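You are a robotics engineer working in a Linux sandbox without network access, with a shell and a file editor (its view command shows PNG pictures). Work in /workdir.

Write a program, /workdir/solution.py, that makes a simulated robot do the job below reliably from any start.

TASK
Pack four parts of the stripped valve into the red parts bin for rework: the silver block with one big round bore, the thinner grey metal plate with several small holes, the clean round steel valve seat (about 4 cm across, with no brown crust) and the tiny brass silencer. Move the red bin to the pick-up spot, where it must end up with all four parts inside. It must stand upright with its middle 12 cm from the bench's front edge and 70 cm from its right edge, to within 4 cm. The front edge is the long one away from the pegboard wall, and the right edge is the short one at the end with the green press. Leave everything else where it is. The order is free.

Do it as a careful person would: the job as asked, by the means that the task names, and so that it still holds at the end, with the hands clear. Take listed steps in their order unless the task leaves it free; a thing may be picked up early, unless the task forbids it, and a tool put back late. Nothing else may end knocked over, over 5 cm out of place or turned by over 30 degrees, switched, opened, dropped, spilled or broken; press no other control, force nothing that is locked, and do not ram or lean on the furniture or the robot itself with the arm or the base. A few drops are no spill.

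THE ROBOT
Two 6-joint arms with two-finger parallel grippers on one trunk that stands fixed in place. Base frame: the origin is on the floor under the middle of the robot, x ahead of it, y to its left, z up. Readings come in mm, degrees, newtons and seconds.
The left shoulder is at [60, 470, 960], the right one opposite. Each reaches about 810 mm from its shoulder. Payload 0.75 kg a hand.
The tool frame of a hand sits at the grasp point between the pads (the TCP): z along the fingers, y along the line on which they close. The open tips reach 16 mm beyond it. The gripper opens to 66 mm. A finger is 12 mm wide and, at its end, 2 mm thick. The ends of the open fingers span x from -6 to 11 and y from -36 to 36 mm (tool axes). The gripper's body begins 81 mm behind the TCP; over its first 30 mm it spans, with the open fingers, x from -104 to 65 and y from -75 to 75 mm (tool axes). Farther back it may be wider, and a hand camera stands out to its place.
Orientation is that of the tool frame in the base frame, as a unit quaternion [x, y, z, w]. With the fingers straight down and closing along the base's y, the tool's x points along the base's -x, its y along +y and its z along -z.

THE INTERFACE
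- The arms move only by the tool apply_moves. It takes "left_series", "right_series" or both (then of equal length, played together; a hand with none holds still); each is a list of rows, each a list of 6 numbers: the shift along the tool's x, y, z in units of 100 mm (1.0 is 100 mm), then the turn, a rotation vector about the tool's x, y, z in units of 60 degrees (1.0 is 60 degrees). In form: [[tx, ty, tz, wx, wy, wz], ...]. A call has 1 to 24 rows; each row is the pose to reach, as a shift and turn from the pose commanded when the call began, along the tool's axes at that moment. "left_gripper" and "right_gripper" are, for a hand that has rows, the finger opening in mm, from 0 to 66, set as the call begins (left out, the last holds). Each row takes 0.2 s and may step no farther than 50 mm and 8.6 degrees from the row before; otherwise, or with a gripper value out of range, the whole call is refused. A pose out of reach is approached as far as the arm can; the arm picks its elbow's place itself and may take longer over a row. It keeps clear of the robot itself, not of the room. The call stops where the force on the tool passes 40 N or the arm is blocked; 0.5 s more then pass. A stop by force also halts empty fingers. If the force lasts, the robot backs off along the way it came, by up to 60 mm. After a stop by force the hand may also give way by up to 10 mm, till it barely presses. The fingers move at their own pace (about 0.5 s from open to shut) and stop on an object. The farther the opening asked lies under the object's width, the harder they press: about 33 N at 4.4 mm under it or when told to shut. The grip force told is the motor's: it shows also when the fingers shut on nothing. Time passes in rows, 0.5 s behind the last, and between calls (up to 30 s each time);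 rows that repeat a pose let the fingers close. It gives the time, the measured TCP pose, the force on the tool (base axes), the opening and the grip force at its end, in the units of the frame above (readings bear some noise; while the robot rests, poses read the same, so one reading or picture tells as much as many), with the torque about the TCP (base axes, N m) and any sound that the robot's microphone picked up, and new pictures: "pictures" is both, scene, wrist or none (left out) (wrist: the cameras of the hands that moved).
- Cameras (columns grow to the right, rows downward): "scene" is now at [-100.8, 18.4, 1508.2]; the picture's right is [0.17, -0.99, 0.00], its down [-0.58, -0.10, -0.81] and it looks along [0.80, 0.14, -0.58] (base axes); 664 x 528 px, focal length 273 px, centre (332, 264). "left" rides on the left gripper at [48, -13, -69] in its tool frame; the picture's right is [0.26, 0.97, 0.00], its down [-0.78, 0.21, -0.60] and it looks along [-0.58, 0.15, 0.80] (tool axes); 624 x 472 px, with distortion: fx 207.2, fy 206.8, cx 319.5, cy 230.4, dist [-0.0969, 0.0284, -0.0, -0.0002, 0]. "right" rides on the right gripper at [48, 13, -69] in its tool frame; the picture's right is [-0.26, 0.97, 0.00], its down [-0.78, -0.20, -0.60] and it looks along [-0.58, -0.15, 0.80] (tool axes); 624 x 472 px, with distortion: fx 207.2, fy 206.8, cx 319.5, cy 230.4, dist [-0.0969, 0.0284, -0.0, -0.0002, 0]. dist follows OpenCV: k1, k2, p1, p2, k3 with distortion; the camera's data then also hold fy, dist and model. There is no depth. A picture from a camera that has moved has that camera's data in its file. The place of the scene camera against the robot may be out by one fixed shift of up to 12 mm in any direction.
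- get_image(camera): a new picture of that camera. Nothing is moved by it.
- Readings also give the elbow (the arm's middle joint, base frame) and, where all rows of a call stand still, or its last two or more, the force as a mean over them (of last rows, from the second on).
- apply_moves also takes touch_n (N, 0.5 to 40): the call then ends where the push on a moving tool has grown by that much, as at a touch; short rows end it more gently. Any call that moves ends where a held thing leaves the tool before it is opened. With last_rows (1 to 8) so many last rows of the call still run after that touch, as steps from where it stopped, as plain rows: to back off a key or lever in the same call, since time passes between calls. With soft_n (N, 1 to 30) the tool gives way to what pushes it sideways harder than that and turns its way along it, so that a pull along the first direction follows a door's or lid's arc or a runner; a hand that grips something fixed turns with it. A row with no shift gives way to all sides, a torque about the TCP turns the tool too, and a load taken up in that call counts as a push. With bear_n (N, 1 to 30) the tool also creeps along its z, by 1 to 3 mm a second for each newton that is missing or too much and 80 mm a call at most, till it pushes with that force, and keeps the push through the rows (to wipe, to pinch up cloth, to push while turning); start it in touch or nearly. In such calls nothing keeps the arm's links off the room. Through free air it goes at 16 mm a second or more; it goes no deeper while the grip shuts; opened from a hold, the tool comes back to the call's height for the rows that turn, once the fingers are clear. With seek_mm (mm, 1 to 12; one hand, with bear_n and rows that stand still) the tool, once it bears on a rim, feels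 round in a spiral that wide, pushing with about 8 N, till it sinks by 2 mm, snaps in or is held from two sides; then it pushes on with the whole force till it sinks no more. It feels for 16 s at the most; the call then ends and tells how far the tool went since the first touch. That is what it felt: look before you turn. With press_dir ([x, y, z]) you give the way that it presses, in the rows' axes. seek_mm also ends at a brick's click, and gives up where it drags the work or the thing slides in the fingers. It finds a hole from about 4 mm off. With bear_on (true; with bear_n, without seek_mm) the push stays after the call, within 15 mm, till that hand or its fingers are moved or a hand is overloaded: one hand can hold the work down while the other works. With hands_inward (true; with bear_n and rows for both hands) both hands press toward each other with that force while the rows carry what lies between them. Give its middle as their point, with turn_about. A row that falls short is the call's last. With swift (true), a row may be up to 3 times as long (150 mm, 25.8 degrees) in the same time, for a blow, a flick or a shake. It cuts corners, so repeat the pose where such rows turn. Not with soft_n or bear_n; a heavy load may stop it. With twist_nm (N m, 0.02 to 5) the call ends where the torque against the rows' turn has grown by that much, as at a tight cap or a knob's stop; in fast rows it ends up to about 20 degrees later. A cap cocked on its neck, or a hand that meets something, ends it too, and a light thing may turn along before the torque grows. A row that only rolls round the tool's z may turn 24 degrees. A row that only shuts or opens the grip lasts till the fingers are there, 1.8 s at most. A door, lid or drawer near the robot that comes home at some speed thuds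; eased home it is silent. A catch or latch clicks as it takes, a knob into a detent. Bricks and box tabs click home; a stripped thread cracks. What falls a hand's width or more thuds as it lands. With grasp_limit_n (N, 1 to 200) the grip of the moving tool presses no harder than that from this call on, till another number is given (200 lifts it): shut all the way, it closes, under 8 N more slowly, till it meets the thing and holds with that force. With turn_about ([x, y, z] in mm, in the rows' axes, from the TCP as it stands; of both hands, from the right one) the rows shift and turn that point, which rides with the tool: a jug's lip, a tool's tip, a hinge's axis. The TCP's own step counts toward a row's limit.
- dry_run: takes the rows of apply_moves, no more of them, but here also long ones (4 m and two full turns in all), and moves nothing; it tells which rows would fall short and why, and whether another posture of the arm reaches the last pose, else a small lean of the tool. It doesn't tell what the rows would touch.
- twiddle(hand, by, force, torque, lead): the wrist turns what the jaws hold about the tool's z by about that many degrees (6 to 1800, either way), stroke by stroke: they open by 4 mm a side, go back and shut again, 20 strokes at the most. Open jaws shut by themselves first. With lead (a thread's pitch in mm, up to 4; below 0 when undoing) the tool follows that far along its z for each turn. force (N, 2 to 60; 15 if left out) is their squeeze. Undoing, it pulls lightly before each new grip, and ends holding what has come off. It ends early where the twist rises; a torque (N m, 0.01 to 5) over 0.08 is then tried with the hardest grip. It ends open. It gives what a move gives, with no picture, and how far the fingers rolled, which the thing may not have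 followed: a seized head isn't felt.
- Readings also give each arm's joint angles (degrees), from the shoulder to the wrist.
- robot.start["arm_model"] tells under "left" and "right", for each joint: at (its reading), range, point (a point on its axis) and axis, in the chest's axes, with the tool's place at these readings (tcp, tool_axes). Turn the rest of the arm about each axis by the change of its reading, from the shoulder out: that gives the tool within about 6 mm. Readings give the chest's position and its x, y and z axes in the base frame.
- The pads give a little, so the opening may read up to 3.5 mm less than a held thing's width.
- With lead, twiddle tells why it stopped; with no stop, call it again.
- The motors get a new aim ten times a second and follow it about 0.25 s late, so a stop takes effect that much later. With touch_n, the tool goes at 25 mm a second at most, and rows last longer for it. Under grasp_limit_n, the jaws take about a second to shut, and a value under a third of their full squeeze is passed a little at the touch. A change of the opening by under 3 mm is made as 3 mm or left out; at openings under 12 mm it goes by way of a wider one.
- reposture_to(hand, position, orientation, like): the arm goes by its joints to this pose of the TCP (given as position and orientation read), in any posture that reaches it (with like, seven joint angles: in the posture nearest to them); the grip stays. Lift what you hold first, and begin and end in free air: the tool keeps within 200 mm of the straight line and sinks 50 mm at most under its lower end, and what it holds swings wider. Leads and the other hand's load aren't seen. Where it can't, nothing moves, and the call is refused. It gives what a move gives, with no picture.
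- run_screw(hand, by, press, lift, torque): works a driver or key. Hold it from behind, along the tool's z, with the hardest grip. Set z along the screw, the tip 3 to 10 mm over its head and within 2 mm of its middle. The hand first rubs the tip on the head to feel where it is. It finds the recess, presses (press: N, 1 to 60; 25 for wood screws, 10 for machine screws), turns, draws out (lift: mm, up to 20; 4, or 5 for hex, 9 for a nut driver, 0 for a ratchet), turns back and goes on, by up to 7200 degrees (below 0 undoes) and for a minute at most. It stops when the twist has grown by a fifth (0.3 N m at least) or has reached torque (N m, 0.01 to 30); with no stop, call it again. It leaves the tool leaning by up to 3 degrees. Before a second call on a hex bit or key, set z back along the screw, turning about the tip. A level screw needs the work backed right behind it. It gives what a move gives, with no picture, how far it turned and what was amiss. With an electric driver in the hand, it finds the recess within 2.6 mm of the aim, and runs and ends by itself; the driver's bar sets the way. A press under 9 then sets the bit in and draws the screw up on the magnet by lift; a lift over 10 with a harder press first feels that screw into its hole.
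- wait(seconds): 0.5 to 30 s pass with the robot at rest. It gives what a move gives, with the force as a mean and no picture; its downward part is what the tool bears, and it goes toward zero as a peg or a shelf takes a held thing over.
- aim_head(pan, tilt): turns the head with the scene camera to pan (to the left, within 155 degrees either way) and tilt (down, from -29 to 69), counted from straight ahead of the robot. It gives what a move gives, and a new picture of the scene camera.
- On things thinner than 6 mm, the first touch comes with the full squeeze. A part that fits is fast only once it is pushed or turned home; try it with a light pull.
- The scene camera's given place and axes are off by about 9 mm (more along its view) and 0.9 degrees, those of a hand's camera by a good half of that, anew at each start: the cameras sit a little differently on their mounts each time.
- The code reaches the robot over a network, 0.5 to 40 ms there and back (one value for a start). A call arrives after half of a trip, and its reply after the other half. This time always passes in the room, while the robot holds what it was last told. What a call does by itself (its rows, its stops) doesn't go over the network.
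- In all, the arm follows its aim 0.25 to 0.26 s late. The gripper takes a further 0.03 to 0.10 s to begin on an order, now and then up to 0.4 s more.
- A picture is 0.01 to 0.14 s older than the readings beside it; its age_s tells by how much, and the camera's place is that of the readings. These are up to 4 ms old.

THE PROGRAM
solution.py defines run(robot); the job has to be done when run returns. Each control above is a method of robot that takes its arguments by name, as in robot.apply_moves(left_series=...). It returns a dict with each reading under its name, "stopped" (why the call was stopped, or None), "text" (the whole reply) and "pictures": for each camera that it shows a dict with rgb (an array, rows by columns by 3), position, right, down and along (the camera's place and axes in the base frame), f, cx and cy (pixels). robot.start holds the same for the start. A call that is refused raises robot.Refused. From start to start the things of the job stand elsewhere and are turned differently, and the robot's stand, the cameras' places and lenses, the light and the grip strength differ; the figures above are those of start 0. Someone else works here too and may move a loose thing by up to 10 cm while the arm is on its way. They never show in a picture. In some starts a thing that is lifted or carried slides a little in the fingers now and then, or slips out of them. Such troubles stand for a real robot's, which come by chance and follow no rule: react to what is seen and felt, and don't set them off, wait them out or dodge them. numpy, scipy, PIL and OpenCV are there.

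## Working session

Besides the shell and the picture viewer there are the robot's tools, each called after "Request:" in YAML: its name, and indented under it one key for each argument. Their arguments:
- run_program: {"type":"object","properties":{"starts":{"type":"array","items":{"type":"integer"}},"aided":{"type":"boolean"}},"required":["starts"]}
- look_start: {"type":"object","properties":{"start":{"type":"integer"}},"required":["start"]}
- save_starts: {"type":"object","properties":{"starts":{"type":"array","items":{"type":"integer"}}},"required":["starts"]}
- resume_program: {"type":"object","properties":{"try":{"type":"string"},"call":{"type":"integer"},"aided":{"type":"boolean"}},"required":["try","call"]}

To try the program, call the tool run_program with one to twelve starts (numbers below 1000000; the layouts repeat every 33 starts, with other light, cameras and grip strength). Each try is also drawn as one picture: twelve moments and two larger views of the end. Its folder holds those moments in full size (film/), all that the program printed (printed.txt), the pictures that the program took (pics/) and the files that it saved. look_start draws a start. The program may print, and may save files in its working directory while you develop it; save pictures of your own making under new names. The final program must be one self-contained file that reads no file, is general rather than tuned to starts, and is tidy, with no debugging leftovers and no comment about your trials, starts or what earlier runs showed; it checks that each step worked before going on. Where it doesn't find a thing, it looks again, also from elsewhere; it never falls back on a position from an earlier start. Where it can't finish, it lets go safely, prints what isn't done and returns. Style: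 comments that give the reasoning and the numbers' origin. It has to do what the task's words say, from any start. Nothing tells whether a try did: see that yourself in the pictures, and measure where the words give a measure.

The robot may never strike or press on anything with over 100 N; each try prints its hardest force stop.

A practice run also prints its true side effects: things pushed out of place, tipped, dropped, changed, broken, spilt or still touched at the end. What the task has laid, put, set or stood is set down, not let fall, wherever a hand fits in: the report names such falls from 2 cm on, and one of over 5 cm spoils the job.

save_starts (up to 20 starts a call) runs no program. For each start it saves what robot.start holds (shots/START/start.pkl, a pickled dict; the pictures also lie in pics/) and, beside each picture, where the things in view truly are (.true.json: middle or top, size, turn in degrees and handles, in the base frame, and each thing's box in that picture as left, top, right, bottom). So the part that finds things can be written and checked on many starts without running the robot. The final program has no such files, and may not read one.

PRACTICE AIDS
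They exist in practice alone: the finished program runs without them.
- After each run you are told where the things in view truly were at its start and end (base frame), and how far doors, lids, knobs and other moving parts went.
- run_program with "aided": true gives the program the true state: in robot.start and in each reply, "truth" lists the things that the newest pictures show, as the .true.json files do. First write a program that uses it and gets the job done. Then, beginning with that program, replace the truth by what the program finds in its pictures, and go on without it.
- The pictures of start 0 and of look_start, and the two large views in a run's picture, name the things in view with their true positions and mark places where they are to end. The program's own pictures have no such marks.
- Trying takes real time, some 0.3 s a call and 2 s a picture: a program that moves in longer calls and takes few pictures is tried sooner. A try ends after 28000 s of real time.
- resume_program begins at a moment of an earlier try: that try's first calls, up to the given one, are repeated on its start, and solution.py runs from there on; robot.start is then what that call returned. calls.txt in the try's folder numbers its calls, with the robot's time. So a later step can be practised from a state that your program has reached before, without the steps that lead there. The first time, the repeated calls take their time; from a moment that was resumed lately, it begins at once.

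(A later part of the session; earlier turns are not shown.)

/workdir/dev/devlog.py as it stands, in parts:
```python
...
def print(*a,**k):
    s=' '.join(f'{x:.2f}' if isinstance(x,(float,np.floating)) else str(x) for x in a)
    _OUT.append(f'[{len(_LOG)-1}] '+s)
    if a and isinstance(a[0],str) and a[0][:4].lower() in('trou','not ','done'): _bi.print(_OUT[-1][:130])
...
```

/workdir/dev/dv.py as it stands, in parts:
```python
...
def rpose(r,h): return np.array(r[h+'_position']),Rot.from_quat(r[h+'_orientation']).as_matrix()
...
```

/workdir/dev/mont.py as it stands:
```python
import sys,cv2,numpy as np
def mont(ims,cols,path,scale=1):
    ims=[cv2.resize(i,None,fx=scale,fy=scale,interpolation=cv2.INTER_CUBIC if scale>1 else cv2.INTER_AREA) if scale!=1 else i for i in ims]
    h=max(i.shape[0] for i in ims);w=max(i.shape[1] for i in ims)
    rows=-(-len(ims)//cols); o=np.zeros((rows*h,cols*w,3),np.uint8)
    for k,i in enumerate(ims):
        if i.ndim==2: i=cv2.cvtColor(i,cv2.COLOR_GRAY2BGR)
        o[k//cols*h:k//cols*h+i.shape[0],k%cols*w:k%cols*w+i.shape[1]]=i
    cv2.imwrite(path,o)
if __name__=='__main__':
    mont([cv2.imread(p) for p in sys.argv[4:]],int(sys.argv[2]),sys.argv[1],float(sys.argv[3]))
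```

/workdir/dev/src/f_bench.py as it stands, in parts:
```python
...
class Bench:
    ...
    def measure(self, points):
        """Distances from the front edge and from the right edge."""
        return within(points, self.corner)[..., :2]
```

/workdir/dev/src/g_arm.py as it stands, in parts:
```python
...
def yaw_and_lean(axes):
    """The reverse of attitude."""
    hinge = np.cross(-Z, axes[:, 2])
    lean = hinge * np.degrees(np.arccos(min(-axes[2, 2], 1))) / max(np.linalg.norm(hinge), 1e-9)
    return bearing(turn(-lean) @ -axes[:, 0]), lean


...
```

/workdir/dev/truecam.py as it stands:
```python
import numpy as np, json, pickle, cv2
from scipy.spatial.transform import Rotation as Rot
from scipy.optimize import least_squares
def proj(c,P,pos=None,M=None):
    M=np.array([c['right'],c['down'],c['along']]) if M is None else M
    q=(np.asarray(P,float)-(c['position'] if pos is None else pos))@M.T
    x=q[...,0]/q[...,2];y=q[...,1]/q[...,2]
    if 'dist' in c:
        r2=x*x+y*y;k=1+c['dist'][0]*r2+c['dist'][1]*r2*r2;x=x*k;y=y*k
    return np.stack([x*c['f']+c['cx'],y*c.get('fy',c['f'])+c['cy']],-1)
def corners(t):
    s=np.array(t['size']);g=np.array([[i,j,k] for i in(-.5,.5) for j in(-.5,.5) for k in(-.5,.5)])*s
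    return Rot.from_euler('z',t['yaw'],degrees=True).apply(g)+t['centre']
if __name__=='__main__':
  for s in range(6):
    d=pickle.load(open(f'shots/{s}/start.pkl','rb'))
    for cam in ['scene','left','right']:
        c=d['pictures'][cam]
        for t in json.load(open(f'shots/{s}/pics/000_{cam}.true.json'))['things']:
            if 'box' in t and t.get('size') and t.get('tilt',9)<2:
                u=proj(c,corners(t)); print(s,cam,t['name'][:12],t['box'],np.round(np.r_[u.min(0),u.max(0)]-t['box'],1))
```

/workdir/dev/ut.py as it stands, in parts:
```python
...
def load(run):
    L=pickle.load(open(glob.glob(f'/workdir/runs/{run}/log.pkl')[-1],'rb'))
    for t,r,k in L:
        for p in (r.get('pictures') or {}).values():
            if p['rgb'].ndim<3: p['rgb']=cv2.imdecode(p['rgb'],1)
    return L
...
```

```bash
cd /workdir/dev && cat src/i_job.py devlog.py build.py; cat ../runs/008_start9/out.txt
```

```text
# ------------------------------------------------------------------ the job

PARTS = (SILENCER, PLATE, BLOCK, SEAT)      # low before high, so that the fingers stay above what is in


class Job:
    def __init__(self, robot):
        self.link = Link(robot)
        self.left, self.right = Arm(self.link, "left"), Arm(self.link, "right")
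        self.arm = None         # the arm that is out over the bench; the other is parked
        self.bench = None
        self.bin = None         # its pose
        self.lying = {}         # part: Sighting on the bench
        self.packed = {}        # part: pose in the bin's frame
        self.held = None        # the part in the hand, or "bin"
        self.searches = 0

    # -------- looking

    def use(self, arm):
        if self.arm not in (arm, None):
            self.arm.park()
        self.arm = arm
        return arm

    def head_view(self, pan, tilt):
        return View(self.link.call("aim_head", pan=pan, tilt=tilt)["pictures"]["scene"])

    def measure_bench(self, veer):
        """Head views of the front edge from end to end, and of the right edge past the right arm."""
        self.left.park()
        self.use(self.right).travel(np.array([300, -80 - 10 * veer, 1090.0]), attitude(50), CLEAR_Z, to_within=30)
        corner = [self.head_view(pan - veer, tilt) for pan, tilt in ((-45, 45), (-25, 30), (-55, 62))]
        self.use(None)
        front = [self.head_view(pan + veer, tilt) for pan, tilt in ((30, 40), (0, 65), (-20, 45))]
        self.bench = Bench(front, corner)

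    def bin_from_head(self):
        """The bin's pose in the same measure as the bench's edges."""
        self.use(None)
        for pan, tilt in ((-15, 48), (10, 45), (-35, 45), (35, 45)):
            fit = find_bin(self.head_view(pan, tilt).moved(*self.bench.mount), self.bench.goal + 100 * Y, 350)
            if fit:
                return fit.pose
        raise Trouble("the bin is not to be seen standing on the bench")

    def inspect(self, arm, target, distance=200):
        """Look at a place from above and note the parts that lie about it."""
        self.use(arm).travel(*arm.viewpoint(np.r_[target[:2], BENCH_Z], distance), CLEAR_Z)
        if arm.opening < 60:
            arm.grip(66)
        view = arm.look()
        found = {part: seen for part, seen in parts_in(view, target, 170).items()
                 if part not in self.packed and self.bench.measure(seen.pose[:3])[0] > 0}
        for part, seen in found.items():
            known = self.lying.get(part)
            if known is None or apart(known.pose, seen.pose) < 130 or seen.certainty > known.certainty:
                self.lying[part] = seen
        return view, found

    def search(self):
        """Sweep the front of the bench with the hands' cameras, from the bin outward."""
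        self.searches += 1
        rows = [(95, 240), (165, 300), (50, 200)][(self.searches - 1) % 3]
        for arm, wanted in ((self.left, PARTS[1:] if self.searches == 1 else PARTS), (self.right, PARTS)):
            spots = [self.bench.at(x, y + 50 * self.searches) for x in rows for y in range(370, 1700, 160)]
            spots = [s for s in spots if self.nearer_arm(s) is arm and abs(s[1]) < 620]
            for spot in sorted(spots, key=lambda s: apart(s, self.bin)):
                if all(part in self.lying or part in self.packed for part in wanted):
                    break
                self.inspect(arm, spot)

    def nearer_arm(self, place):
        return self.left if place[1] > 0 else self.right

    def inspect_bin(self, arm):
        """Look into the bin: where it stands, and which parts are in it, and where."""
        for _ in range(3):
            view, found = self.inspect(arm, self.bin)
            fit = find_bin(view, self.bin, 120, arm.place)
            if fit is None:
                self.bin = None
                raise Trouble("the bin is not where it was")
            shift, self.bin = apart(fit.pose, self.bin), fit.pose
            if shift < 35:
                break
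        view = view.tilted(fit.tilt, arm.place)
        for part, seen in parts_in(view, self.bin, 90, self.bin[2] + FLOOR).items():
            if box_gap(seen.pose[:3], self.bin, BIN_SIZE) < -3:
                self.packed[part] = np.r_[within(seen.pose[:3], self.bin)[:2], FLOOR, seen.pose[3] - self.bin[3]]
                self.lying.pop(part, None)

    # -------- the bin

    def room_at(self, place):
        """Gap between the bin, were it at place, and the nearest part on the bench."""
        pose = np.r_[place[:2], BENCH_Z, self.bin[3]]
        return min((box_gap(seen.pose[:3] * [1, 1, 0], pose, BIN_SIZE) - part.size[1] / 2
                    for part, seen in self.lying.items()), default=np.inf)

    def worth_of(self, place):
        """How good a place is for the bin: near the goal, in easy reach of the right arm, and with
        the 90 mm round every loose part that a leaning hand needs beside an 80 mm wall."""
        beyond_reach = max(apart(place, self.right.shoulder) - 520, 0)
        return min(self.room_at(place), 90) - 0.1 * apart(place, self.bench.goal) - 2 * beyond_reach

    def bin_places(self):
        """Places for the bin along the bench's front, the best first. It is not turned on the way."""
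        overhang = np.ptp(placed(corners(BIN_SIZE), self.bin)[:, 0]) / 2
        places = [self.bench.at(x, y) for x in (overhang + 8, 120) for y in range(660, 1200, 20)]
        return sorted((p for p in places if self.room_at(p) > 15), key=self.worth_of, reverse=True)

    def move_bin(self, correction=None):
        """Pinch a side wall and carry the bin low over the bench, to its best place or by a correction."""
        self.inspect_bin(self.right if apart(self.bin, self.right.shoulder) < 720 else self.left)
        places = self.bin_places() if correction is None else [self.bin[:3] + correction]
        for arm in (self.right, self.left):
            pinches = sorted(wall_pinches(arm, self.bin), key=lambda pinch: pinch[0])
            plan = next(((place, axes, (goal - self.bin[:3]) * [1, 1, 0]) for goal in places for _, place, axes in pinches
                         if arm.reaches(place + (goal - self.bin[:3]) * [1, 1, 0] + 25 * Z, axes)), None)
            if plan:
                break
        else:
            raise Trouble("the bin is out of reach")
        if arm is not self.arm:
            self.inspect_bin(arm)
            plan = min(wall_pinches(arm, self.bin), key=lambda pinch: np.abs(pinch[2] - plan[1]).sum()
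                       + apart(pinch[1], plan[0]) / 100, default=(0,) + plan)[1:3] + plan[2:]
        place, axes, shift = plan

        # First away from the things at the back, then along the front; over any part in the way.
        legs = [shift * [1, 0, 0], shift]
        swept = np.vstack([np.linspace(0 * shift, legs[0], 8), np.linspace(*legs, 20)]) + self.bin[:3]
        pose = np.r_[0, 0, 0, self.bin[3]]
        lift = 22 + max((part.size[2] for part, seen in self.lying.items()
                         if box_gap((seen.pose[:3] - swept) * [1, 1, 0], pose, BIN_SIZE).min() < part.size[1] / 2 + 8),
                        default=0)
        if len(self.packed) > 1:
            lift = 4    # with the steel parts in, the bin is as much as a hand can bear: it slides

        arm.grip(36)
        arm.travel(place - 50 * axes[:, 2], axes, CLEAR_Z, to_within=3)
        check = fit_bin(arm.look(), self.bin, arm.place)
        print("bin check", check.pose - self.bin, check.misfit)
        if arm.touch(place, axes, beyond=0) > 8:
            raise Trouble("the fingers met something over the bin's wall")
        self.held = "bin"
        if arm.grip(0) > 12:
            raise Trouble("the fingers shut on more than the bin's wall")
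        place, before = arm.place, arm.look().red
        arm.move(place + lift * Z, to_within=4, stride=12)
        if np.nanmean(np.abs(arm.look().red - before)) > 0.08:
            raise Trouble("the bin did not come up with the hand")
        for leg in legs:
            arm.move(place + leg + lift * Z, axes, to_within=5, stride=18)
        self.bin = self.bin + np.r_[shift, 0]
        self.let_go(place + shift, 26, 50)
        self.inspect_bin(arm)

    def let_go(self, place, opening, rise):
        """Lower the load till it rests, open the fingers and draw them out."""
        arm = self.arm
        short = arm.touch(place, arm.axes)
        arm.grip(opening)
        self.held = arm.load = None
        arm.move(arm.place - rise * arm.axes[:, 2], stride=15)
        return short

    # -------- the parts

    def fetch(self, part):
        """Take a part to the bin or, if the right hand can't take it upright, to the bench's middle."""
        pose = self.lying[part].pose
        arm = self.right if apart(pose, self.right.shoulder) < 555 else self.nearer_arm(pose)
        for _ in range(3):
            view, found = self.inspect(arm, pose, 180)
            if part not in found:
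                del self.lying[part]
                raise Trouble(f"the {part.name} is not where it was")
            shift, pose = apart(found[part].pose, pose), found[part].pose
            if shift < 35:
                break
        others = [(seen.pose, other.size) for other, seen in self.lying.items() if other is not part]
        others.append((self.bin, BIN_SIZE))
        unnamed = clutter_gap(view, pose, others + [(pose, part.size)])
        grip = plan_grip(arm, part, pose, lambda p: np.min([unnamed(p)] + [box_gap(p, *box) for box in others], axis=0))

        anchor = self.take(arm, part, pose, grip)
        upright = np.linalg.norm(yaw_and_lean(grip.axes)[1]) < 1
        if arm is self.right and (upright or part is SILENCER):
            self.pack(part, anchor)
        else:
            self.hand_over(part, anchor)

    def sight(self, part, pose):
        """The part's pose in a close view."""
        view = self.arm.look()
        seen = brass_speck(view, pose, 25, pose[2]) if part is SILENCER else fit_part(view, part, pose, 12)
        print("sight", part.name, seen and seen.pose - pose, seen and seen.certainty)
        if seen is None or (part is not SILENCER and seen.certainty < PLAIN - 0.1):
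            raise Trouble(f"the {part.name} is no longer under the hand")
        return seen.pose

    def take(self, arm, part, pose, grip):
        """Home in on a part and pick it up; gives where its underside is in the tool frame.

        The hand's reading is off by up to 6 degrees, which matters less the nearer the part is.
        So it looks with the fingertips just over the part, and again with the part between them.
        """
        axes = grip.axes
        arm.grip(grip.opening)
        stand_off = (part.size[2] - part.tips + 22) * axes[:, 2]
        arm.travel(pose[:3] - axes @ grip.anchor - stand_off, axes, CLEAR_Z, to_within=3)
        for _ in range(3):
            seen = self.sight(part, pose)
            if part in (BLOCK, PLATE):
                axes = turn(Z * wrap(seen[3] - yaw_and_lean(arm.axes)[0] - 90, 180)) @ axes
            shift, pose = apart(seen, pose), seen
            arm.move(pose[:3] - axes @ grip.anchor - stand_off, axes, to_within=1.5)
            if shift < 6:
                break

        for _ in range(4):
            # The silencer is too small to show its distance, so there the fingertips feel for the bench.
            place = pose[:3] - axes @ grip.anchor
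            if part is SILENCER:
                if arm.touch(place, axes, early=8) > 12:
                    raise Trouble("the fingers met something beside the silencer")
                pose = np.r_[pose[:2], (arm.place + arm.axes @ grip.anchor)[2], 0]
            elif arm.touch(place, axes, beyond=0) > 8:
                raise Trouble(f"the fingers met something beside the {part.name}")
            pose = self.sight(part, pose)
            anchor = (pose[:3] - arm.place) @ arm.axes
            print("off", anchor - grip.anchor)
            if (np.abs(anchor - grip.anchor) < ((2, 2.5, 9) if part is SILENCER else (3, 6, 3.5))).all():
                break
            arm.move(pose[:3] - axes @ grip.anchor + 7 * Z, axes, to_within=1.2)
        else:
            raise Trouble(f"the fingers could not be set round the {part.name}")

        anchor[1] = grip.anchor[1]      # shutting centres it
        width = arm.grip(0)
        print("width", width)
        self.held = part
        arm.load = placed(corners(np.add(part.size, 4)), pose) @ arm.axes - pose[:3] @ arm.axes + anchor
        if not part.size[0] - 6 < width < part.size[0] + 4:
            raise Trouble(f"the fingers did not shut on the {part.name} as they should")
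        self.carry(arm.place + 25 * Z, stride=12)
        return anchor

    def carry(self, place, axes=None, **options):
        self.arm.move(place, axes, **{"stride": 25, **options})
        if self.arm.opening < self.held.size[0] - 7:
            raise Trouble(f"the {self.held.name} slipped out")

    def carry_over(self, place, axes, **options):
        """Up, then across: as low as clears what stands by the way, in case the part should slip."""
        arm = self.arm
        way = np.linspace(arm.place, place, 30) * [1, 1, 0]
        boxes = [(seen.pose, part.size) for part, seen in self.lying.items() if part is not self.held]
        heights = [size[2] for pose, size in boxes + [(self.bin, BIN_SIZE)] if box_gap(way, pose, size).min() < 70]
        heights += [75] * (self.bench.measure(way)[:, 0].max() > 220)     # the clutter at the back
        underside = (arm.load @ arm.axes.T)[:, 2].min()
        height = BENCH_Z + max(heights, default=10) + 18 - underside
        if arm.place[2] < height - 4:
            self.carry(np.r_[arm.place[:2], height])
        self.carry(np.r_[place[:2], max(height, place[2])], axes, **options)

    def hand_over(self, part, anchor):
        """Stand the held part where both arms reach it upright."""
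        arm = self.arm
        boxes = [(seen.pose, other.size) for other, seen in self.lying.items() if other is not part]
        boxes.append((self.bin, BIN_SIZE))
        spots = [self.bench.at(x, y) for x in range(60, 200, 15) for y in range(600, 1300, 15)]
        spot = max(spots, key=lambda s: min(min(box_gap(s, *box) for box in boxes), 85) - 0.03 * apart(s, arm.place)
                   - 2 * max(apart(s, self.right.shoulder) - 535, apart(s, arm.shoulder) - 555, 0))
        axes = turn(Z * (arm.outward(spot) - arm.outward(arm.place))) @ arm.axes
        place = spot - axes @ anchor
        self.carry_over(place, axes)
        self.carry(place + 18 * Z, axes, to_within=4)
        self.lying[part] = Sighting(np.r_[spot, yaw_and_lean(axes)[0] + 90], 0)
        self.let_go(place, part.size[0] + 16, 45)

    def pack(self, part, anchor):
        """Set the held part on the bin's floor."""
        arm = self.right
        for _ in range(3):
            spot, axes = plan_packing(arm, part, anchor, self.bin, self.packed)
            self.carry_over(np.r_[self.bin[:2], BENCH_Z + 170], turn(Z * self.bin[3]) @ axes)
            fit = find_bin(arm.look(), self.bin, 120, arm.place)
            print("pack", spot, fit and fit.pose - self.bin, fit and fit.misfit, fit and Rotation.from_matrix(fit.tilt).as_rotvec(True))
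            if fit is None:
                raise Trouble("the bin is not where it was")
            shift, swing, self.bin = apart(fit.pose, self.bin), wrap(fit.pose[3] - self.bin[3]), fit.pose
            if shift < 25 and abs(swing) < 10:
                break
        else:
            raise Trouble("the bin's place is unclear")

        axes = turn(Z * self.bin[3]) @ axes
        place = placed(spot[:3], self.bin) - axes @ anchor
        axes = fit.tilt.T @ axes        # the reading at which the hand truly stands like that
        self.carry(place + (RIM + 8) * Z, axes, to_within=2)
        if arm.touch(place + 35 * Z, axes, beyond=0) > 8:
            raise Trouble("the hand met the bin's wall")
        self.carry(place + 32 * Z, axes, to_within=1.5)
        short = arm.touch(place, axes)
        print("short", short, arm.place - place)
        arm.grip(max(arm.opening + 7, 17))
        self.held = arm.load = None
        self.lying[part] = Sighting(np.r_[placed(spot[:3], self.bin), 0], 0)
        arm.move(arm.place + 95 * Z, stride=15)
        self.inspect_bin(arm)
        print("packed", {p.name: pose for p, pose in self.packed.items()})

    # -------- the whole

    def next_step(self):
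        """Do the next thing that is to be done; False when there is none."""
        missing = [part for part in PARTS if part not in self.packed and part not in self.lying]
        if self.bench is None:
            self.measure_bench(0)
        elif self.bin is None:
            self.bin = self.bin_from_head()
        elif missing and self.searches < 3:
            self.search()
        elif self.lying and self.worth_of(self.bin_places()[0]) > self.worth_of(self.bin) + 3:
            self.move_bin()
        elif self.lying:
            self.fetch(min(self.lying, key=lambda p: (apart(self.lying[p].pose, self.right.shoulder) > 555, PARTS.index(p))))
        else:
            self.bin = self.bin_from_head()
            print("bin at", self.bench.measure(self.bin[:3]))
            if apart(self.bin, self.bench.goal) < 20:
                return False
            self.move_bin(self.bench.goal - self.bin[:3])
        return True

    def recover(self):
        arm = self.arm
        if self.held is not None:
            arm.grip(arm.opening + 12)
            self.held = arm.load = None
        if arm:
            arm.move(np.r_[arm.place[:2], max(arm.place[2], CLEAR_Z)], stride=15)


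def run(robot):
    job = Job(robot)
    troubles = 0
    for _ in range(30):
        try:
            if not job.next_step():
                break
        except Trouble as trouble:
            print("trouble:", trouble)
            troubles += 1
            job.recover()
            if troubles > 2:
                break
    job.use(None)


# ---- dev wrapper
import sys as _sys, pickle as _pk, traceback as _tb, builtins as _bi
np.set_printoptions(precision=1,suppress=True,linewidth=200)
_LOG=[];_OUT=[];_run=run
def print(*a,**k):
    s=' '.join(f'{x:.2f}' if isinstance(x,(float,np.floating)) else str(x) for x in a)
    _OUT.append(f'[{len(_LOG)-1}] '+s)
    if a and isinstance(a[0],str) and a[0][:4].lower() in('trou','not ','done'): _bi.print(_OUT[-1][:130])
class _Rob:
    def __init__(s,r): s.r=r;s.start=r.start;s.Refused=r.Refused;_LOG.append(('start',dict(r.start),{}))
    def __getattr__(s,n):
        def f(**kw):
            rep=getattr(s.r,n)(**kw);fr=_sys._getframe(1);st=[]
            while fr and fr.f_code.co_name!='run':
                st.append(fr.f_code.co_name);me=fr.f_locals.get('self');fr=fr.f_back
                if type(me).__name__=='Job': _Rob.job=me
            j=_Rob.job;d=dict(rep)
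            if n=='get_image':
                d={**j.link.readings,**d};a=j.left if kw['camera']=='left' else j.right
                kw=dict(kw,shift=a.camera_shift,load=a.load,bin=j.bin)
            _LOG.append(('/'.join(x for x in st[::-1] if x not in('call','follow','next_step','<listcomp>')),d,kw));return rep
        return f
def run(robot):
    try: _run(_Rob(robot))
    except Exception: _bi.print(_tb.format_exc()[-700:])
    finally:
        j=_Rob.job
        if j.bench: print('bench',j.bench.corner,j.bench.mount,'cams',j.left.camera_shift,j.left.camera_fit,j.right.camera_shift,j.right.camera_fit)
        for t,r,k in _LOG:
            for p in (r.get('pictures') or {}).values(): p['rgb']=cv2.imencode('.png',p['rgb'])[1] if p['rgb'].ndim==3 else p['rgb']
        _pk.dump(_LOG,open('log.pkl','wb'));open('out.txt','w').write('\n'.join(_OUT)+'\n')
import os,sys
d='/workdir/dev/'
s=''.join(open(d+'src/'+f).read() for f in sorted(os.listdir(d+'src')))
if 'dev' in sys.argv: s+=open(d+'devlog.py').read()
compile(s,'solution.py','exec');open('/workdir/solution.py','w').write(s);print(len(s.splitlines()),'lines')
[29] bin check [-2.1  0.8 -1.3  0.2] 0.03
[53] sight silencer [2.8 4.7 0.  0. ] 0.53
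[59] sight silencer [-0.1  0.6  0.   0. ] 0.55
[59] off [-0.3  0.5  0. ]
[60] width 9.50
[61] bench [ 245.1 -945.4  880.     0.1] (array([-5.7, -6. ,  2.4]), array([ 0.6,  0.3, -0.5])) cams [-5.1  2.5 -0.6] 0.85 [2.3 0.3 2.8] 0.80
```

```bash
cd /workdir/dev && python - <<'E'
import re
s=open('src/i_job.py').read()
s=s.replace("""        heights += [75] * (self.bench.measure(way)[:, 0].max() > 220)     # the clutter at the back
""","""        if self.bench.measure(way)[:, 0].max() > 220:
            heights.append(75)      # the whole valves at the back
""")
open('src/i_job.py','w').write(s)
E
python build.py dev; cat dv.py ut.py
```

```text
1217 lines
import os
from ut import *
exec(''.join(open(f'/workdir/dev/src/{f}').read() for f in sorted(os.listdir('/workdir/dev/src'))),globals())
np.set_printoptions(precision=1,suppress=True,linewidth=190)
def rpose(r,h): return np.array(r[h+'_position']),Rot.from_quat(r[h+'_orientation']).as_matrix()
def toolview(r,h):
    v=View(r['pictures'][h]);p,R=rpose(r,h);v.place=R.T@(v.place-p);v.axes=R.T@v.axes;return v
def wcal(L,h):
    vs=[toolview(r,h) for t,r,k in L if h in r.get('pictures',{}) and t!='start' and r.get(h+'_grip_width',0)>64]
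    v=vs[0]; v.tones=np.max([x.tones for x in vs[:3]],0);a=np.arange(-14,14.1,2)
    sh=fingertip_shape(65.9,v.place); q,_=sh.best(v,grid(a,a,a,[0]),2);return -sh.refine(v,q,0)[:3]@v.axes
def wview(r,h,c):
    v=View(r['pictures'][h]).moved(c);p,R=rpose(r,h);v.rgb=r['pictures'][h]['rgb'].astype('f4')
    for s in(-1,1): v.hide(finger_outline(s,r[h+'_grip_width'])@R.T+p)
    return v
def tr(r,n): 
    t=[t for t in r['truth'] if t['name']==n and 'centre' in t]; return np.r_[t[0]['centre'][:2],880,t[0]['yaw']] if t else None
def dp(a,b,per=360): d=a-b;d[3]=wrap(d[3],per);return d
import pickle,cv2,numpy as np,sys,json,glob
from mont import mont
from truecam import proj,corners
from scipy.spatial.transform import Rotation as Rot
def load(run):
    L=pickle.load(open(glob.glob(f'/workdir/runs/{run}/log.pkl')[-1],'rb'))
    for t,r,k in L:
        for p in (r.get('pictures') or {}).values():
            if p['rgb'].ndim<3: p['rgb']=cv2.imdecode(p['rgb'],1)
    return L
def truth0(s):
    th={}
    for c in ['scene','left','right']:
        for t in json.load(open(f'/workdir/shots/{s%33}/pics/000_{c}.true.json'))['things']:
            if t['name']=='dispensing valve body' and t['name'] in th and th[t['name']]['centre'][0]<t['centre'][0]: continue
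            th[t['name']+('_top' if 'top' in t else '')]=t
    return th
def ortho(c,x0,x1,y0,y1,res,z=880):
    X,Y=np.meshgrid(np.arange(x1,x0,-res),np.arange(y1,y0,-res),indexing='ij')
    u=proj(c,np.dstack([X,Y,np.full_like(X,z,dtype=float)])).astype('f4')
    return cv2.remap(c['rgb'][...,::-1],u[...,0],u[...,1],cv2.INTER_CUBIC)
```

Request:
run_program:
  starts: [9]
  aided: true

```text
start 9: the program ran to its end; ended at 131 s after 88 calls; force stops 0; side effects: none; picture: runs/009_start9/film.png
truly, at the start (base frame, mm): valve seat middle [491.0, 166.0, 899.0], turned 16.0 degrees; rework bin top [379.0, 0.0, 884.0], turned -82.0 degrees; cylinder block middle [341.0, 114.0, 894.0], turned -97.0 degrees; manifold plate middle [401.0, 227.0, 888.0], turned -145.0 degrees; rework bin middle [379.0, 0.0, 920.0], turned -82.0 degrees; workbench top top [580.0, 100.0, 880.0], turned -90.0 degrees; dust cap middle [555.0, -205.0, 948.0], turned -86.0 degrees; dispensing valve body middle [554.0, -205.0, 916.0], turned -86.0 degrees; gland nut middle [603.0, 214.0, 891.0], turned to 0.0 degrees (shut 0.0, open 360.0); coil connector middle [609.0, 237.0, 891.0], turned -88.0 degrees; grease brush middle [600.0, 335.0, 883.0], turned 2.0 degrees; solenoid valve middle [665.0, 233.0, 891.0], turned -88.0 degrees; dust cap middle [650.0, -210.0, 948.0], turned -97.0 degrees
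truly, at the end (base frame, mm): valve seat middle [491.0, 166.0, 899.0], turned 16.0 degrees; rework bin top [342.0, -238.0, 884.0], turned -83.0 degrees; cylinder block middle [341.0, 114.0, 894.0], turned -97.0 degrees; manifold plate middle [401.0, 227.0, 888.0], turned -145.0 degrees; rework bin middle [342.0, -238.0, 920.0], turned -83.0 degrees; workbench top top [580.0, 100.0, 880.0], turned -90.0 degrees; test record slip middle [325.0, -766.0, 881.0], its own corners [[275.0, -732.0, 880.0], [275.0, -800.0, 880.0], [375.0, -800.0, 880.0], [375.0, -732.0, 880.0]], 100% lying open; test record slip middle [329.0, -838.0, 881.0], its own corners [[279.0, -804.0, 880.0], [279.0, -872.0, 880.0], [379.0, -872.0, 880.0], [379.0, -804.0, 880.0]], 100% lying open; blue rag middle [379.0, -593.0, 881.0], its own corners [[241.0, -476.0, 881.0], [257.0, -714.0, 881.0], [500.0, -702.0, 881.0], [485.0, -464.0, 882.0]], 100% lying open; test record slip middle [325.0, -910.0, 881.0], its own corners [[275.0, -876.0, 880.0], [275.0, -944.0, 881.0], [375.0, -944.0, 880.0], [375.0, -876.0, 880.0]], 100% lying open; ink pad middle [435.0, -795.0, 886.0], turned -88.0 degrees; rubber stamp middle [440.0, -895.0, 918.0], turned -90.0 degrees; parts scale tare button middle [529.0, 705.0, 899.0], slid to -0.0 (shut 0.0, open 2.0); stem guide block middle [545.0, -730.0, 895.0], turned -82.0 degrees; solenoid coil middle [540.0, 575.0, 895.0], turned -80.0 degrees; stem guide block middle [540.0, -815.0, 895.0], turned -96.0 degrees
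truly, parts that move: gland nut turns from 0 (shut) to 360 (open) degrees: 0 at the start, 0 to 0 on the way, 0 at the end; vice jaw slides from 0 (shut) to 80 (open) mm: 0 at the start, 0 to 0 on the way, 0 at the end; bronze bush slides from 0 (shut) to 10 (open) mm: 0 at the start, 0 to 0 on the way, 0 at the end; parts scale tare button slides from 0 (shut) to 2 (open) mm: -0 at the start, -0 to -0 on the way, -0 at the end; measure button slides from 0 (shut) to 3 (open) mm: -0 at the start, -0 to -0 on the way, -0 at the end; vice screw bar turns from 0 (shut) to 200 (open) degrees: 0 at the start, 0 to 0 on the way, 0 at the end; clamp pad slides from 0 (shut) to 3 (open) mm: -0 at the start, -0 to -0 on the way, -0 at the end; clamp bar turns from -3 (shut) to 90 (open) degrees: 82 at the start, 82 to 82 on the way, 82 at the end
[32] trouble: the fingers met something over the bin's wall
[70] trouble: the fingers met something beside the silencer
[86] trouble: the fingers met something beside the silencer
```

```bash
cd /workdir/dev && cat ../runs/009_start9/out.txt; cat > cl.py <<'E'
from dv import *
L=load(sys.argv[1]);a=int(sys.argv[2]) if len(sys.argv)>2 else 0;b=int(sys.argv[3]) if len(sys.argv)>3 else 999
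for i,(t,r,k) in enumerate(L):
    if not a<=i<=b: continue
    h='left' if 'left_series' in k or k.get('camera')=='left' else 'right'
    s=k.get(h+'_series')
    p,R=rpose(r,h); yaw,lean=yaw_and_lean(R)
    print(i,f"{r['t']:.0f}",t[-38:],h[0],p,f'{yaw:.0f}',lean[:2],f"w{r[h+'_grip_width']:.1f}",'F',np.array(r[h+'_force']).round(),(len(s),(np.array(s[-1][:3])*100).round().tolist()) if s else '',str(r.get('stopped'))[:40] if r.get('stopped') else '')
E
python cl.py 009_start9 27 88
```

```text
[31] bin check [-12.9 -31.  -14.   16.1] 0.48
[32] trouble: the fingers met something over the bin's wall
[43] bin check [-1.3 -0.5 -2.5  0.4] 0.02
[67] sight silencer [2.4 4.3 0.  0. ] 0.53
[70] trouble: the fingers met something beside the silencer
[83] sight silencer [3.4 4.6 0.  0. ] 0.53
[86] trouble: the fingers met something beside the silencer
[88] bench [ 244.8 -945.6  880.     0. ] (array([-5.9, -6.1,  2.2]), array([ 0.6,  0.3, -0.4])) cams [-5.6  2.4 -0.3] 0.70 [1.9 0.6 2.8] 0.81
27 51 move_bin/travel/move r [ 392.4  -68.2 1033.3] 7 [3.3 0.5] w36.0 F [-16. -18. -10.] (9, [8.0, -58.0, 56.0]) 
28 52 move_bin/travel/move r [ 393.3  -68.2 1001.4] 7 [2.8 0.7] w36.0 F [20. 22.  7.] (2, [3.0, -1.0, 16.0]) 
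29 53 move_bin/travel/move r [ 393.7  -68.4 1002.2] 7 [2.8 0.6] w36.0 F [-1. -2. -9.] (2, [-0.0, 1.0, -6.0]) 
30 54 move_bin/travel/move r [ 393.8  -67.7 1005. ] 7 [2.9 0.2] w36.0 F [ 1.  1. -7.] (2, [0.0, 1.0, -3.0]) 
31 54 move_bin/look r [ 393.8  -67.7 1005. ] 7 [2.9 0.2] w36.0 F [ 1.  1. -7.]  
32 55 move_bin/touch r [ 393.8  -66.7 1004.8] 7 [ 3.  -0.1] w36.0 F [2. 3. 1.] (16, [2.0, -2.0, 71.0]) stopped in row 2 (right hand): the force
33 56 recover/move r [ 393.   -67.5 1028.8] 7 [2.7 0.4] w36.0 F [-19. -22. -11.] (3, [-1.0, 2.0, -19.0]) 
34 58 ve_bin/inspect_bin/inspect/travel/move r [ 361.8  -41.2 1070.5] 55 [ 9.2 -6.5] w36.0 F [18. 24. 12.] (9, [33.0, 30.0, -56.0]) 
35 61 move_bin/inspect_bin/inspect/grip r [ 361.8  -41.2 1070.5] 55 [ 9.2 -6.5] w66.0 F [4. 6. 5.] (3, [0, 0, 0]) 
36 61 move_bin/inspect_bin/inspect/look r [ 361.8  -41.2 1070.5] 55 [ 9.2 -6.5] w66.0 F [4. 6. 5.]  
37 63 ve_bin/inspect_bin/inspect/travel/move r [ 342.7  -89.6 1081.8] 53 [ 0.1 -0.2] w66.0 F [16. 22.  9.] (3, [49.0, -15.0, -19.0]) 
38 63 move_bin/inspect_bin/inspect/look r [ 342.7  -89.6 1081.8] 53 [ 0.1 -0.2] w66.0 F [16. 22.  9.]  
39 66 move_bin/grip r [ 342.5  -90.7 1082.1] 53 [ 0. -0.] w36.0 F [ 9. 13.  4.] (3, [0, 0, 0]) 
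40 68 move_bin/travel/move r [ 354.4 -151.8 1032.6] 7 [ 3.5 -0.1] w36.0 F [14. 15.  6.] (8, [40.0, -45.0, 51.0]) 
41 70 move_bin/travel/move r [ 354.2 -152.1 1008.8] 7 [3.7 0.1] w36.0 F [1. 3. 6.] (2, [-1.0, -1.0, 38.0]) 
42 70 move_bin/travel/move r [ 355.3 -151.3 1004.8] 7 [3.1 0.4] w36.0 F [-11. -14.  -7.] (2, [-1.0, 2.0, -1.0]) 
43 70 move_bin/look r [ 355.3 -151.3 1004.8] 7 [3.1 0.4] w36.0 F [-11. -14.  -7.]  
44 74 move_bin/touch r [ 353.5 -147.9  954.7] 7 [3.  0.1] w36.0 F [3. 1. 6.] (12, [3.0, -2.0, 55.0]) 
45 75 move_bin/grip r [ 353.2 -148.3  953.7] 7 [2.7 0.2] w2.7 F [-2. -4.  3.] (3, [0, 0, 0]) 
46 75 move_bin/look r [ 353.2 -148.3  953.7] 7 [2.7 0.2] w2.7 F [-2. -4.  3.]  
47 76 move_bin/move r [ 353.2 -148.5  971.6] 7 [2.5 0.4] w2.4 F [ -1.  -0. -10.] (5, [-2.0, 3.0, -40.0]) 
48 77 move_bin/move r [ 353.9 -147.4  976.3] 7 [2.6 0.3] w2.4 F [ -0.  -1. -11.] (2, [1.0, 2.0, -4.0]) 
49 77 move_bin/look r [ 353.9 -147.4  976.3] 7 [2.6 0.3] w2.4 F [ -0.  -1. -11.]  
50 78 move_bin/move r [ 352.9 -147.6  977.2] 7 [3.  0.3] w2.4 F [14. 16.  2.] (2, [1.0, -3.0, 3.0]) 
51 81 move_bin/move r [ 350.5 -302.5  978.9] 7 [3.9 0. ] w2.4 F [14.  8.  1.] (10, [20.0, -153.0, -7.0]) 
52 83 move_bin/let_go/touch r [ 352.4 -303.9  953. ] 7 [ 4.6 -0.4] w2.7 F [-1. -0. -4.] (11, [-1.0, -5.0, 46.0]) stopped in row 10 (right hand): the forc
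53 85 move_bin/let_go/grip r [ 349.6 -304.6  953. ] 7 [4.3 0.4] w25.5 F [-7. -2. -5.] (3, [0, 0, 0]) 
54 86 move_bin/let_go/move r [ 351.5 -308.4 1002.7] 7 [4.2 0.4] w25.5 F [ 0.  1. -9.] (6, [-1.0, -0.0, -58.0]) 
55 87 ve_bin/inspect_bin/inspect/travel/move r [ 352.7 -308.8 1031.1] 7 [4.1 0. ] w25.5 F [ -1.   1. -10.] (2, [-1.0, 2.0, -29.0]) 
56 89 ve_bin/inspect_bin/inspect/travel/move r [ 344.8 -244.6 1080. ] 38 [-0.2 -0.2] w25.5 F [-11.  -9. -10.] (6, [-2.0, 69.0, -34.0]) 
57 91 move_bin/inspect_bin/inspect/grip r [ 344.7 -244.5 1079.9] 38 [-0.1 -0. ] w65.6 F [1. 1. 1.] (3, [0, 0, 0]) 
58 91 move_bin/inspect_bin/inspect/look r [ 344.7 -244.5 1079.9] 38 [-0.1 -0. ] w65.6 F [1. 1. 1.]  
59 94 fetch/inspect/travel/move r [ 489.2 -167.7 1057.2] 35 [ 6.6 -9.9] w65.6 F [-19. -13.  -9.] (6, [-161.0, -31.0, 24.0]) 
60 94 fetch/inspect/look r [ 489.2 -167.7 1057.2] 35 [ 6.6 -9.9] w65.6 F [-19. -13.  -9.]  
61 96 fetch/take/grip r [ 490.  -166.9 1057.6] 35 [  6.9 -10.1] w24.1 F [-19. -13. -11.] (3, [0, 0, 0]) 
62 98 fetch/take/travel/move r [ 501.8 -159.4 1031.7] 15 [ 0.2 -0.6] w24.1 F [-6. -4. -0.] (5, [-5.0, -0.0, 31.0]) 
63 100 fetch/take/travel/move r [ 517.8 -147.2  911.7] 15 [-1.2  1.8] w24.1 F [4. 4. 6.] (6, [-18.0, 8.0, 121.0]) 
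64 101 fetch/take/travel/move r [ 518.9 -146.6  911.4] 15 [-0.9  1.5] w24.1 F [ 4.  2. -3.] (2, [-3.0, 3.0, -21.0]) 
65 102 fetch/take/travel/move r [ 519.3 -146.7  924.2] 15 [-0.5  0.5] w24.1 F [19. 13. -1.] (2, [0.0, 0.0, -19.0]) 
66 103 fetch/take/travel/move r [ 521.3 -145.2  932. ] 15 [ 0.4 -0.6] w24.1 F [23. 17.  4.] (2, [-3.0, -2.0, -5.0]) 
67 103 fetch/take/sight/look r [ 521.3 -145.2  932. ] 15 [ 0.4 -0.6] w24.1 F [23. 17.  4.]  
68 104 fetch/take/move r [ 522.6 -141.9  934.3] 15 [ 0.5 -0.6] w24.1 F [-26. -20.  -7.] (2, [0.0, 6.0, 16.0]) 
69 104 fetch/take/move r [ 522.6 -142.1  930.2] 15 [-0.1  0.2] w24.1 F [-22. -15.  -4.] (2, [0.0, -0.0, 5.0]) 
70 106 fetch/take/touch r [ 523.1 -141.8  930.2] 15 [-0.1 -0. ] w24.1 F [9. 6. 3.] (16, [1.0, 1.0, 52.0]) stopped in row 3 (right hand): the force
71 108 recover/move r [ 495.4 -160.5 1026.4] 15 [-0.1 -0.4] w24.1 F [ 7.  6. -5.] (10, [31.0, -12.0, -111.0]) 
72 110 fetch/inspect/travel/move r [ 483.9 -168.6 1071. ] 35 [  7.7 -11.2] w24.1 F [22. 14. 10.] (5, [12.0, -7.0, -41.0]) 
73 110 fetch/inspect/travel/move r [ 485.8 -167.4 1073.2] 36 [  8.4 -11.7] w24.1 F [-17. -11. -13.] (2, [-3.0, -2.0, 12.0]) 
74 111 fetch/inspect/travel/move r [ 485.9 -168.6 1059.9] 36 [  7.  -10.2] w24.1 F [3. 2. 5.] (2, [7.0, -2.0, 21.0]) 
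75 113 fetch/inspect/grip r [ 486.1 -168.9 1059.8] 36 [  6.9 -10.2] w66.0 F [-2. -3. -3.] (3, [0, 0, 0]) 
76 113 fetch/inspect/look r [ 486.1 -168.9 1059.8] 36 [  6.9 -10.2] w66.0 F [-2. -3. -3.]  
77 115 fetch/take/grip r [ 486.2 -168.9 1059.9] 35 [  6.9 -10.3] w24.1 F [-2. -3. -3.] (3, [0, 0, 0]) 
78 117 fetch/take/travel/move r [ 500.6 -161.9 1031.8] 15 [ 0.3 -0.3] w24.1 F [-3. -2.  2.] (5, [-10.0, -1.0, 29.0]) 
79 118 fetch/take/travel/move r [ 519.8 -148.1  925.6] 15 [-0.3  0.5] w24.1 F [6. 4. 6.] (6, [-21.0, 10.0, 109.0]) 
80 119 fetch/take/travel/move r [ 519.  -147.2  922.7] 15 [-0.3  0.5] w24.1 F [25. 16.  4.] (2, [-1.0, 2.0, -17.0]) 
81 120 fetch/take/travel/move r [ 518.4 -146.1  923. ] 15 [-0.3  0.5] w24.1 F [-1. -1. -8.] (2, [-1.0, 1.0, -9.0]) 
82 121 fetch/take/travel/move r [ 519.2 -145.5  929.3] 15 [-0.   0.1] w24.1 F [10.  8. -3.] (2, [-2.0, -3.0, -6.0]) 
83 121 fetch/take/sight/look r [ 519.2 -145.5  929.3] 15 [-0.   0.1] w24.1 F [10.  8. -3.]  
84 122 fetch/take/move r [ 522.  -142.   934.6] 15 [ 0.3 -0.7] w24.1 F [-26. -20.  -6.] (2, [-2.0, 6.0, 16.0]) 
85 123 fetch/take/move r [ 523.2 -141.2  929.3] 15 [ 0. -0.] w24.1 F [-28. -20.  -7.] (2, [-2.0, -2.0, 6.0]) 
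86 124 fetch/take/touch r [ 524.8 -141.7  928.6] 15 [ 0.  -0.3] w24.1 F [18. 13.  6.] (16, [2.0, -1.0, 52.0]) stopped in row 3 (right hand): the force
87 127 recover/move r [ 499.1 -160.  1027.5] 15 [ 0.  -0.1] w24.1 F [ -2.  -1. -10.] (11, [31.0, -12.0, -112.0]) 
88 131 use/park/travel/move r [ 196.1 -684.6 1141.9] -50 [ 2.5 -0.8] w24.1 F [ -4.   8. -10.] (19, [420.0, -427.0, -121.0]) 
```

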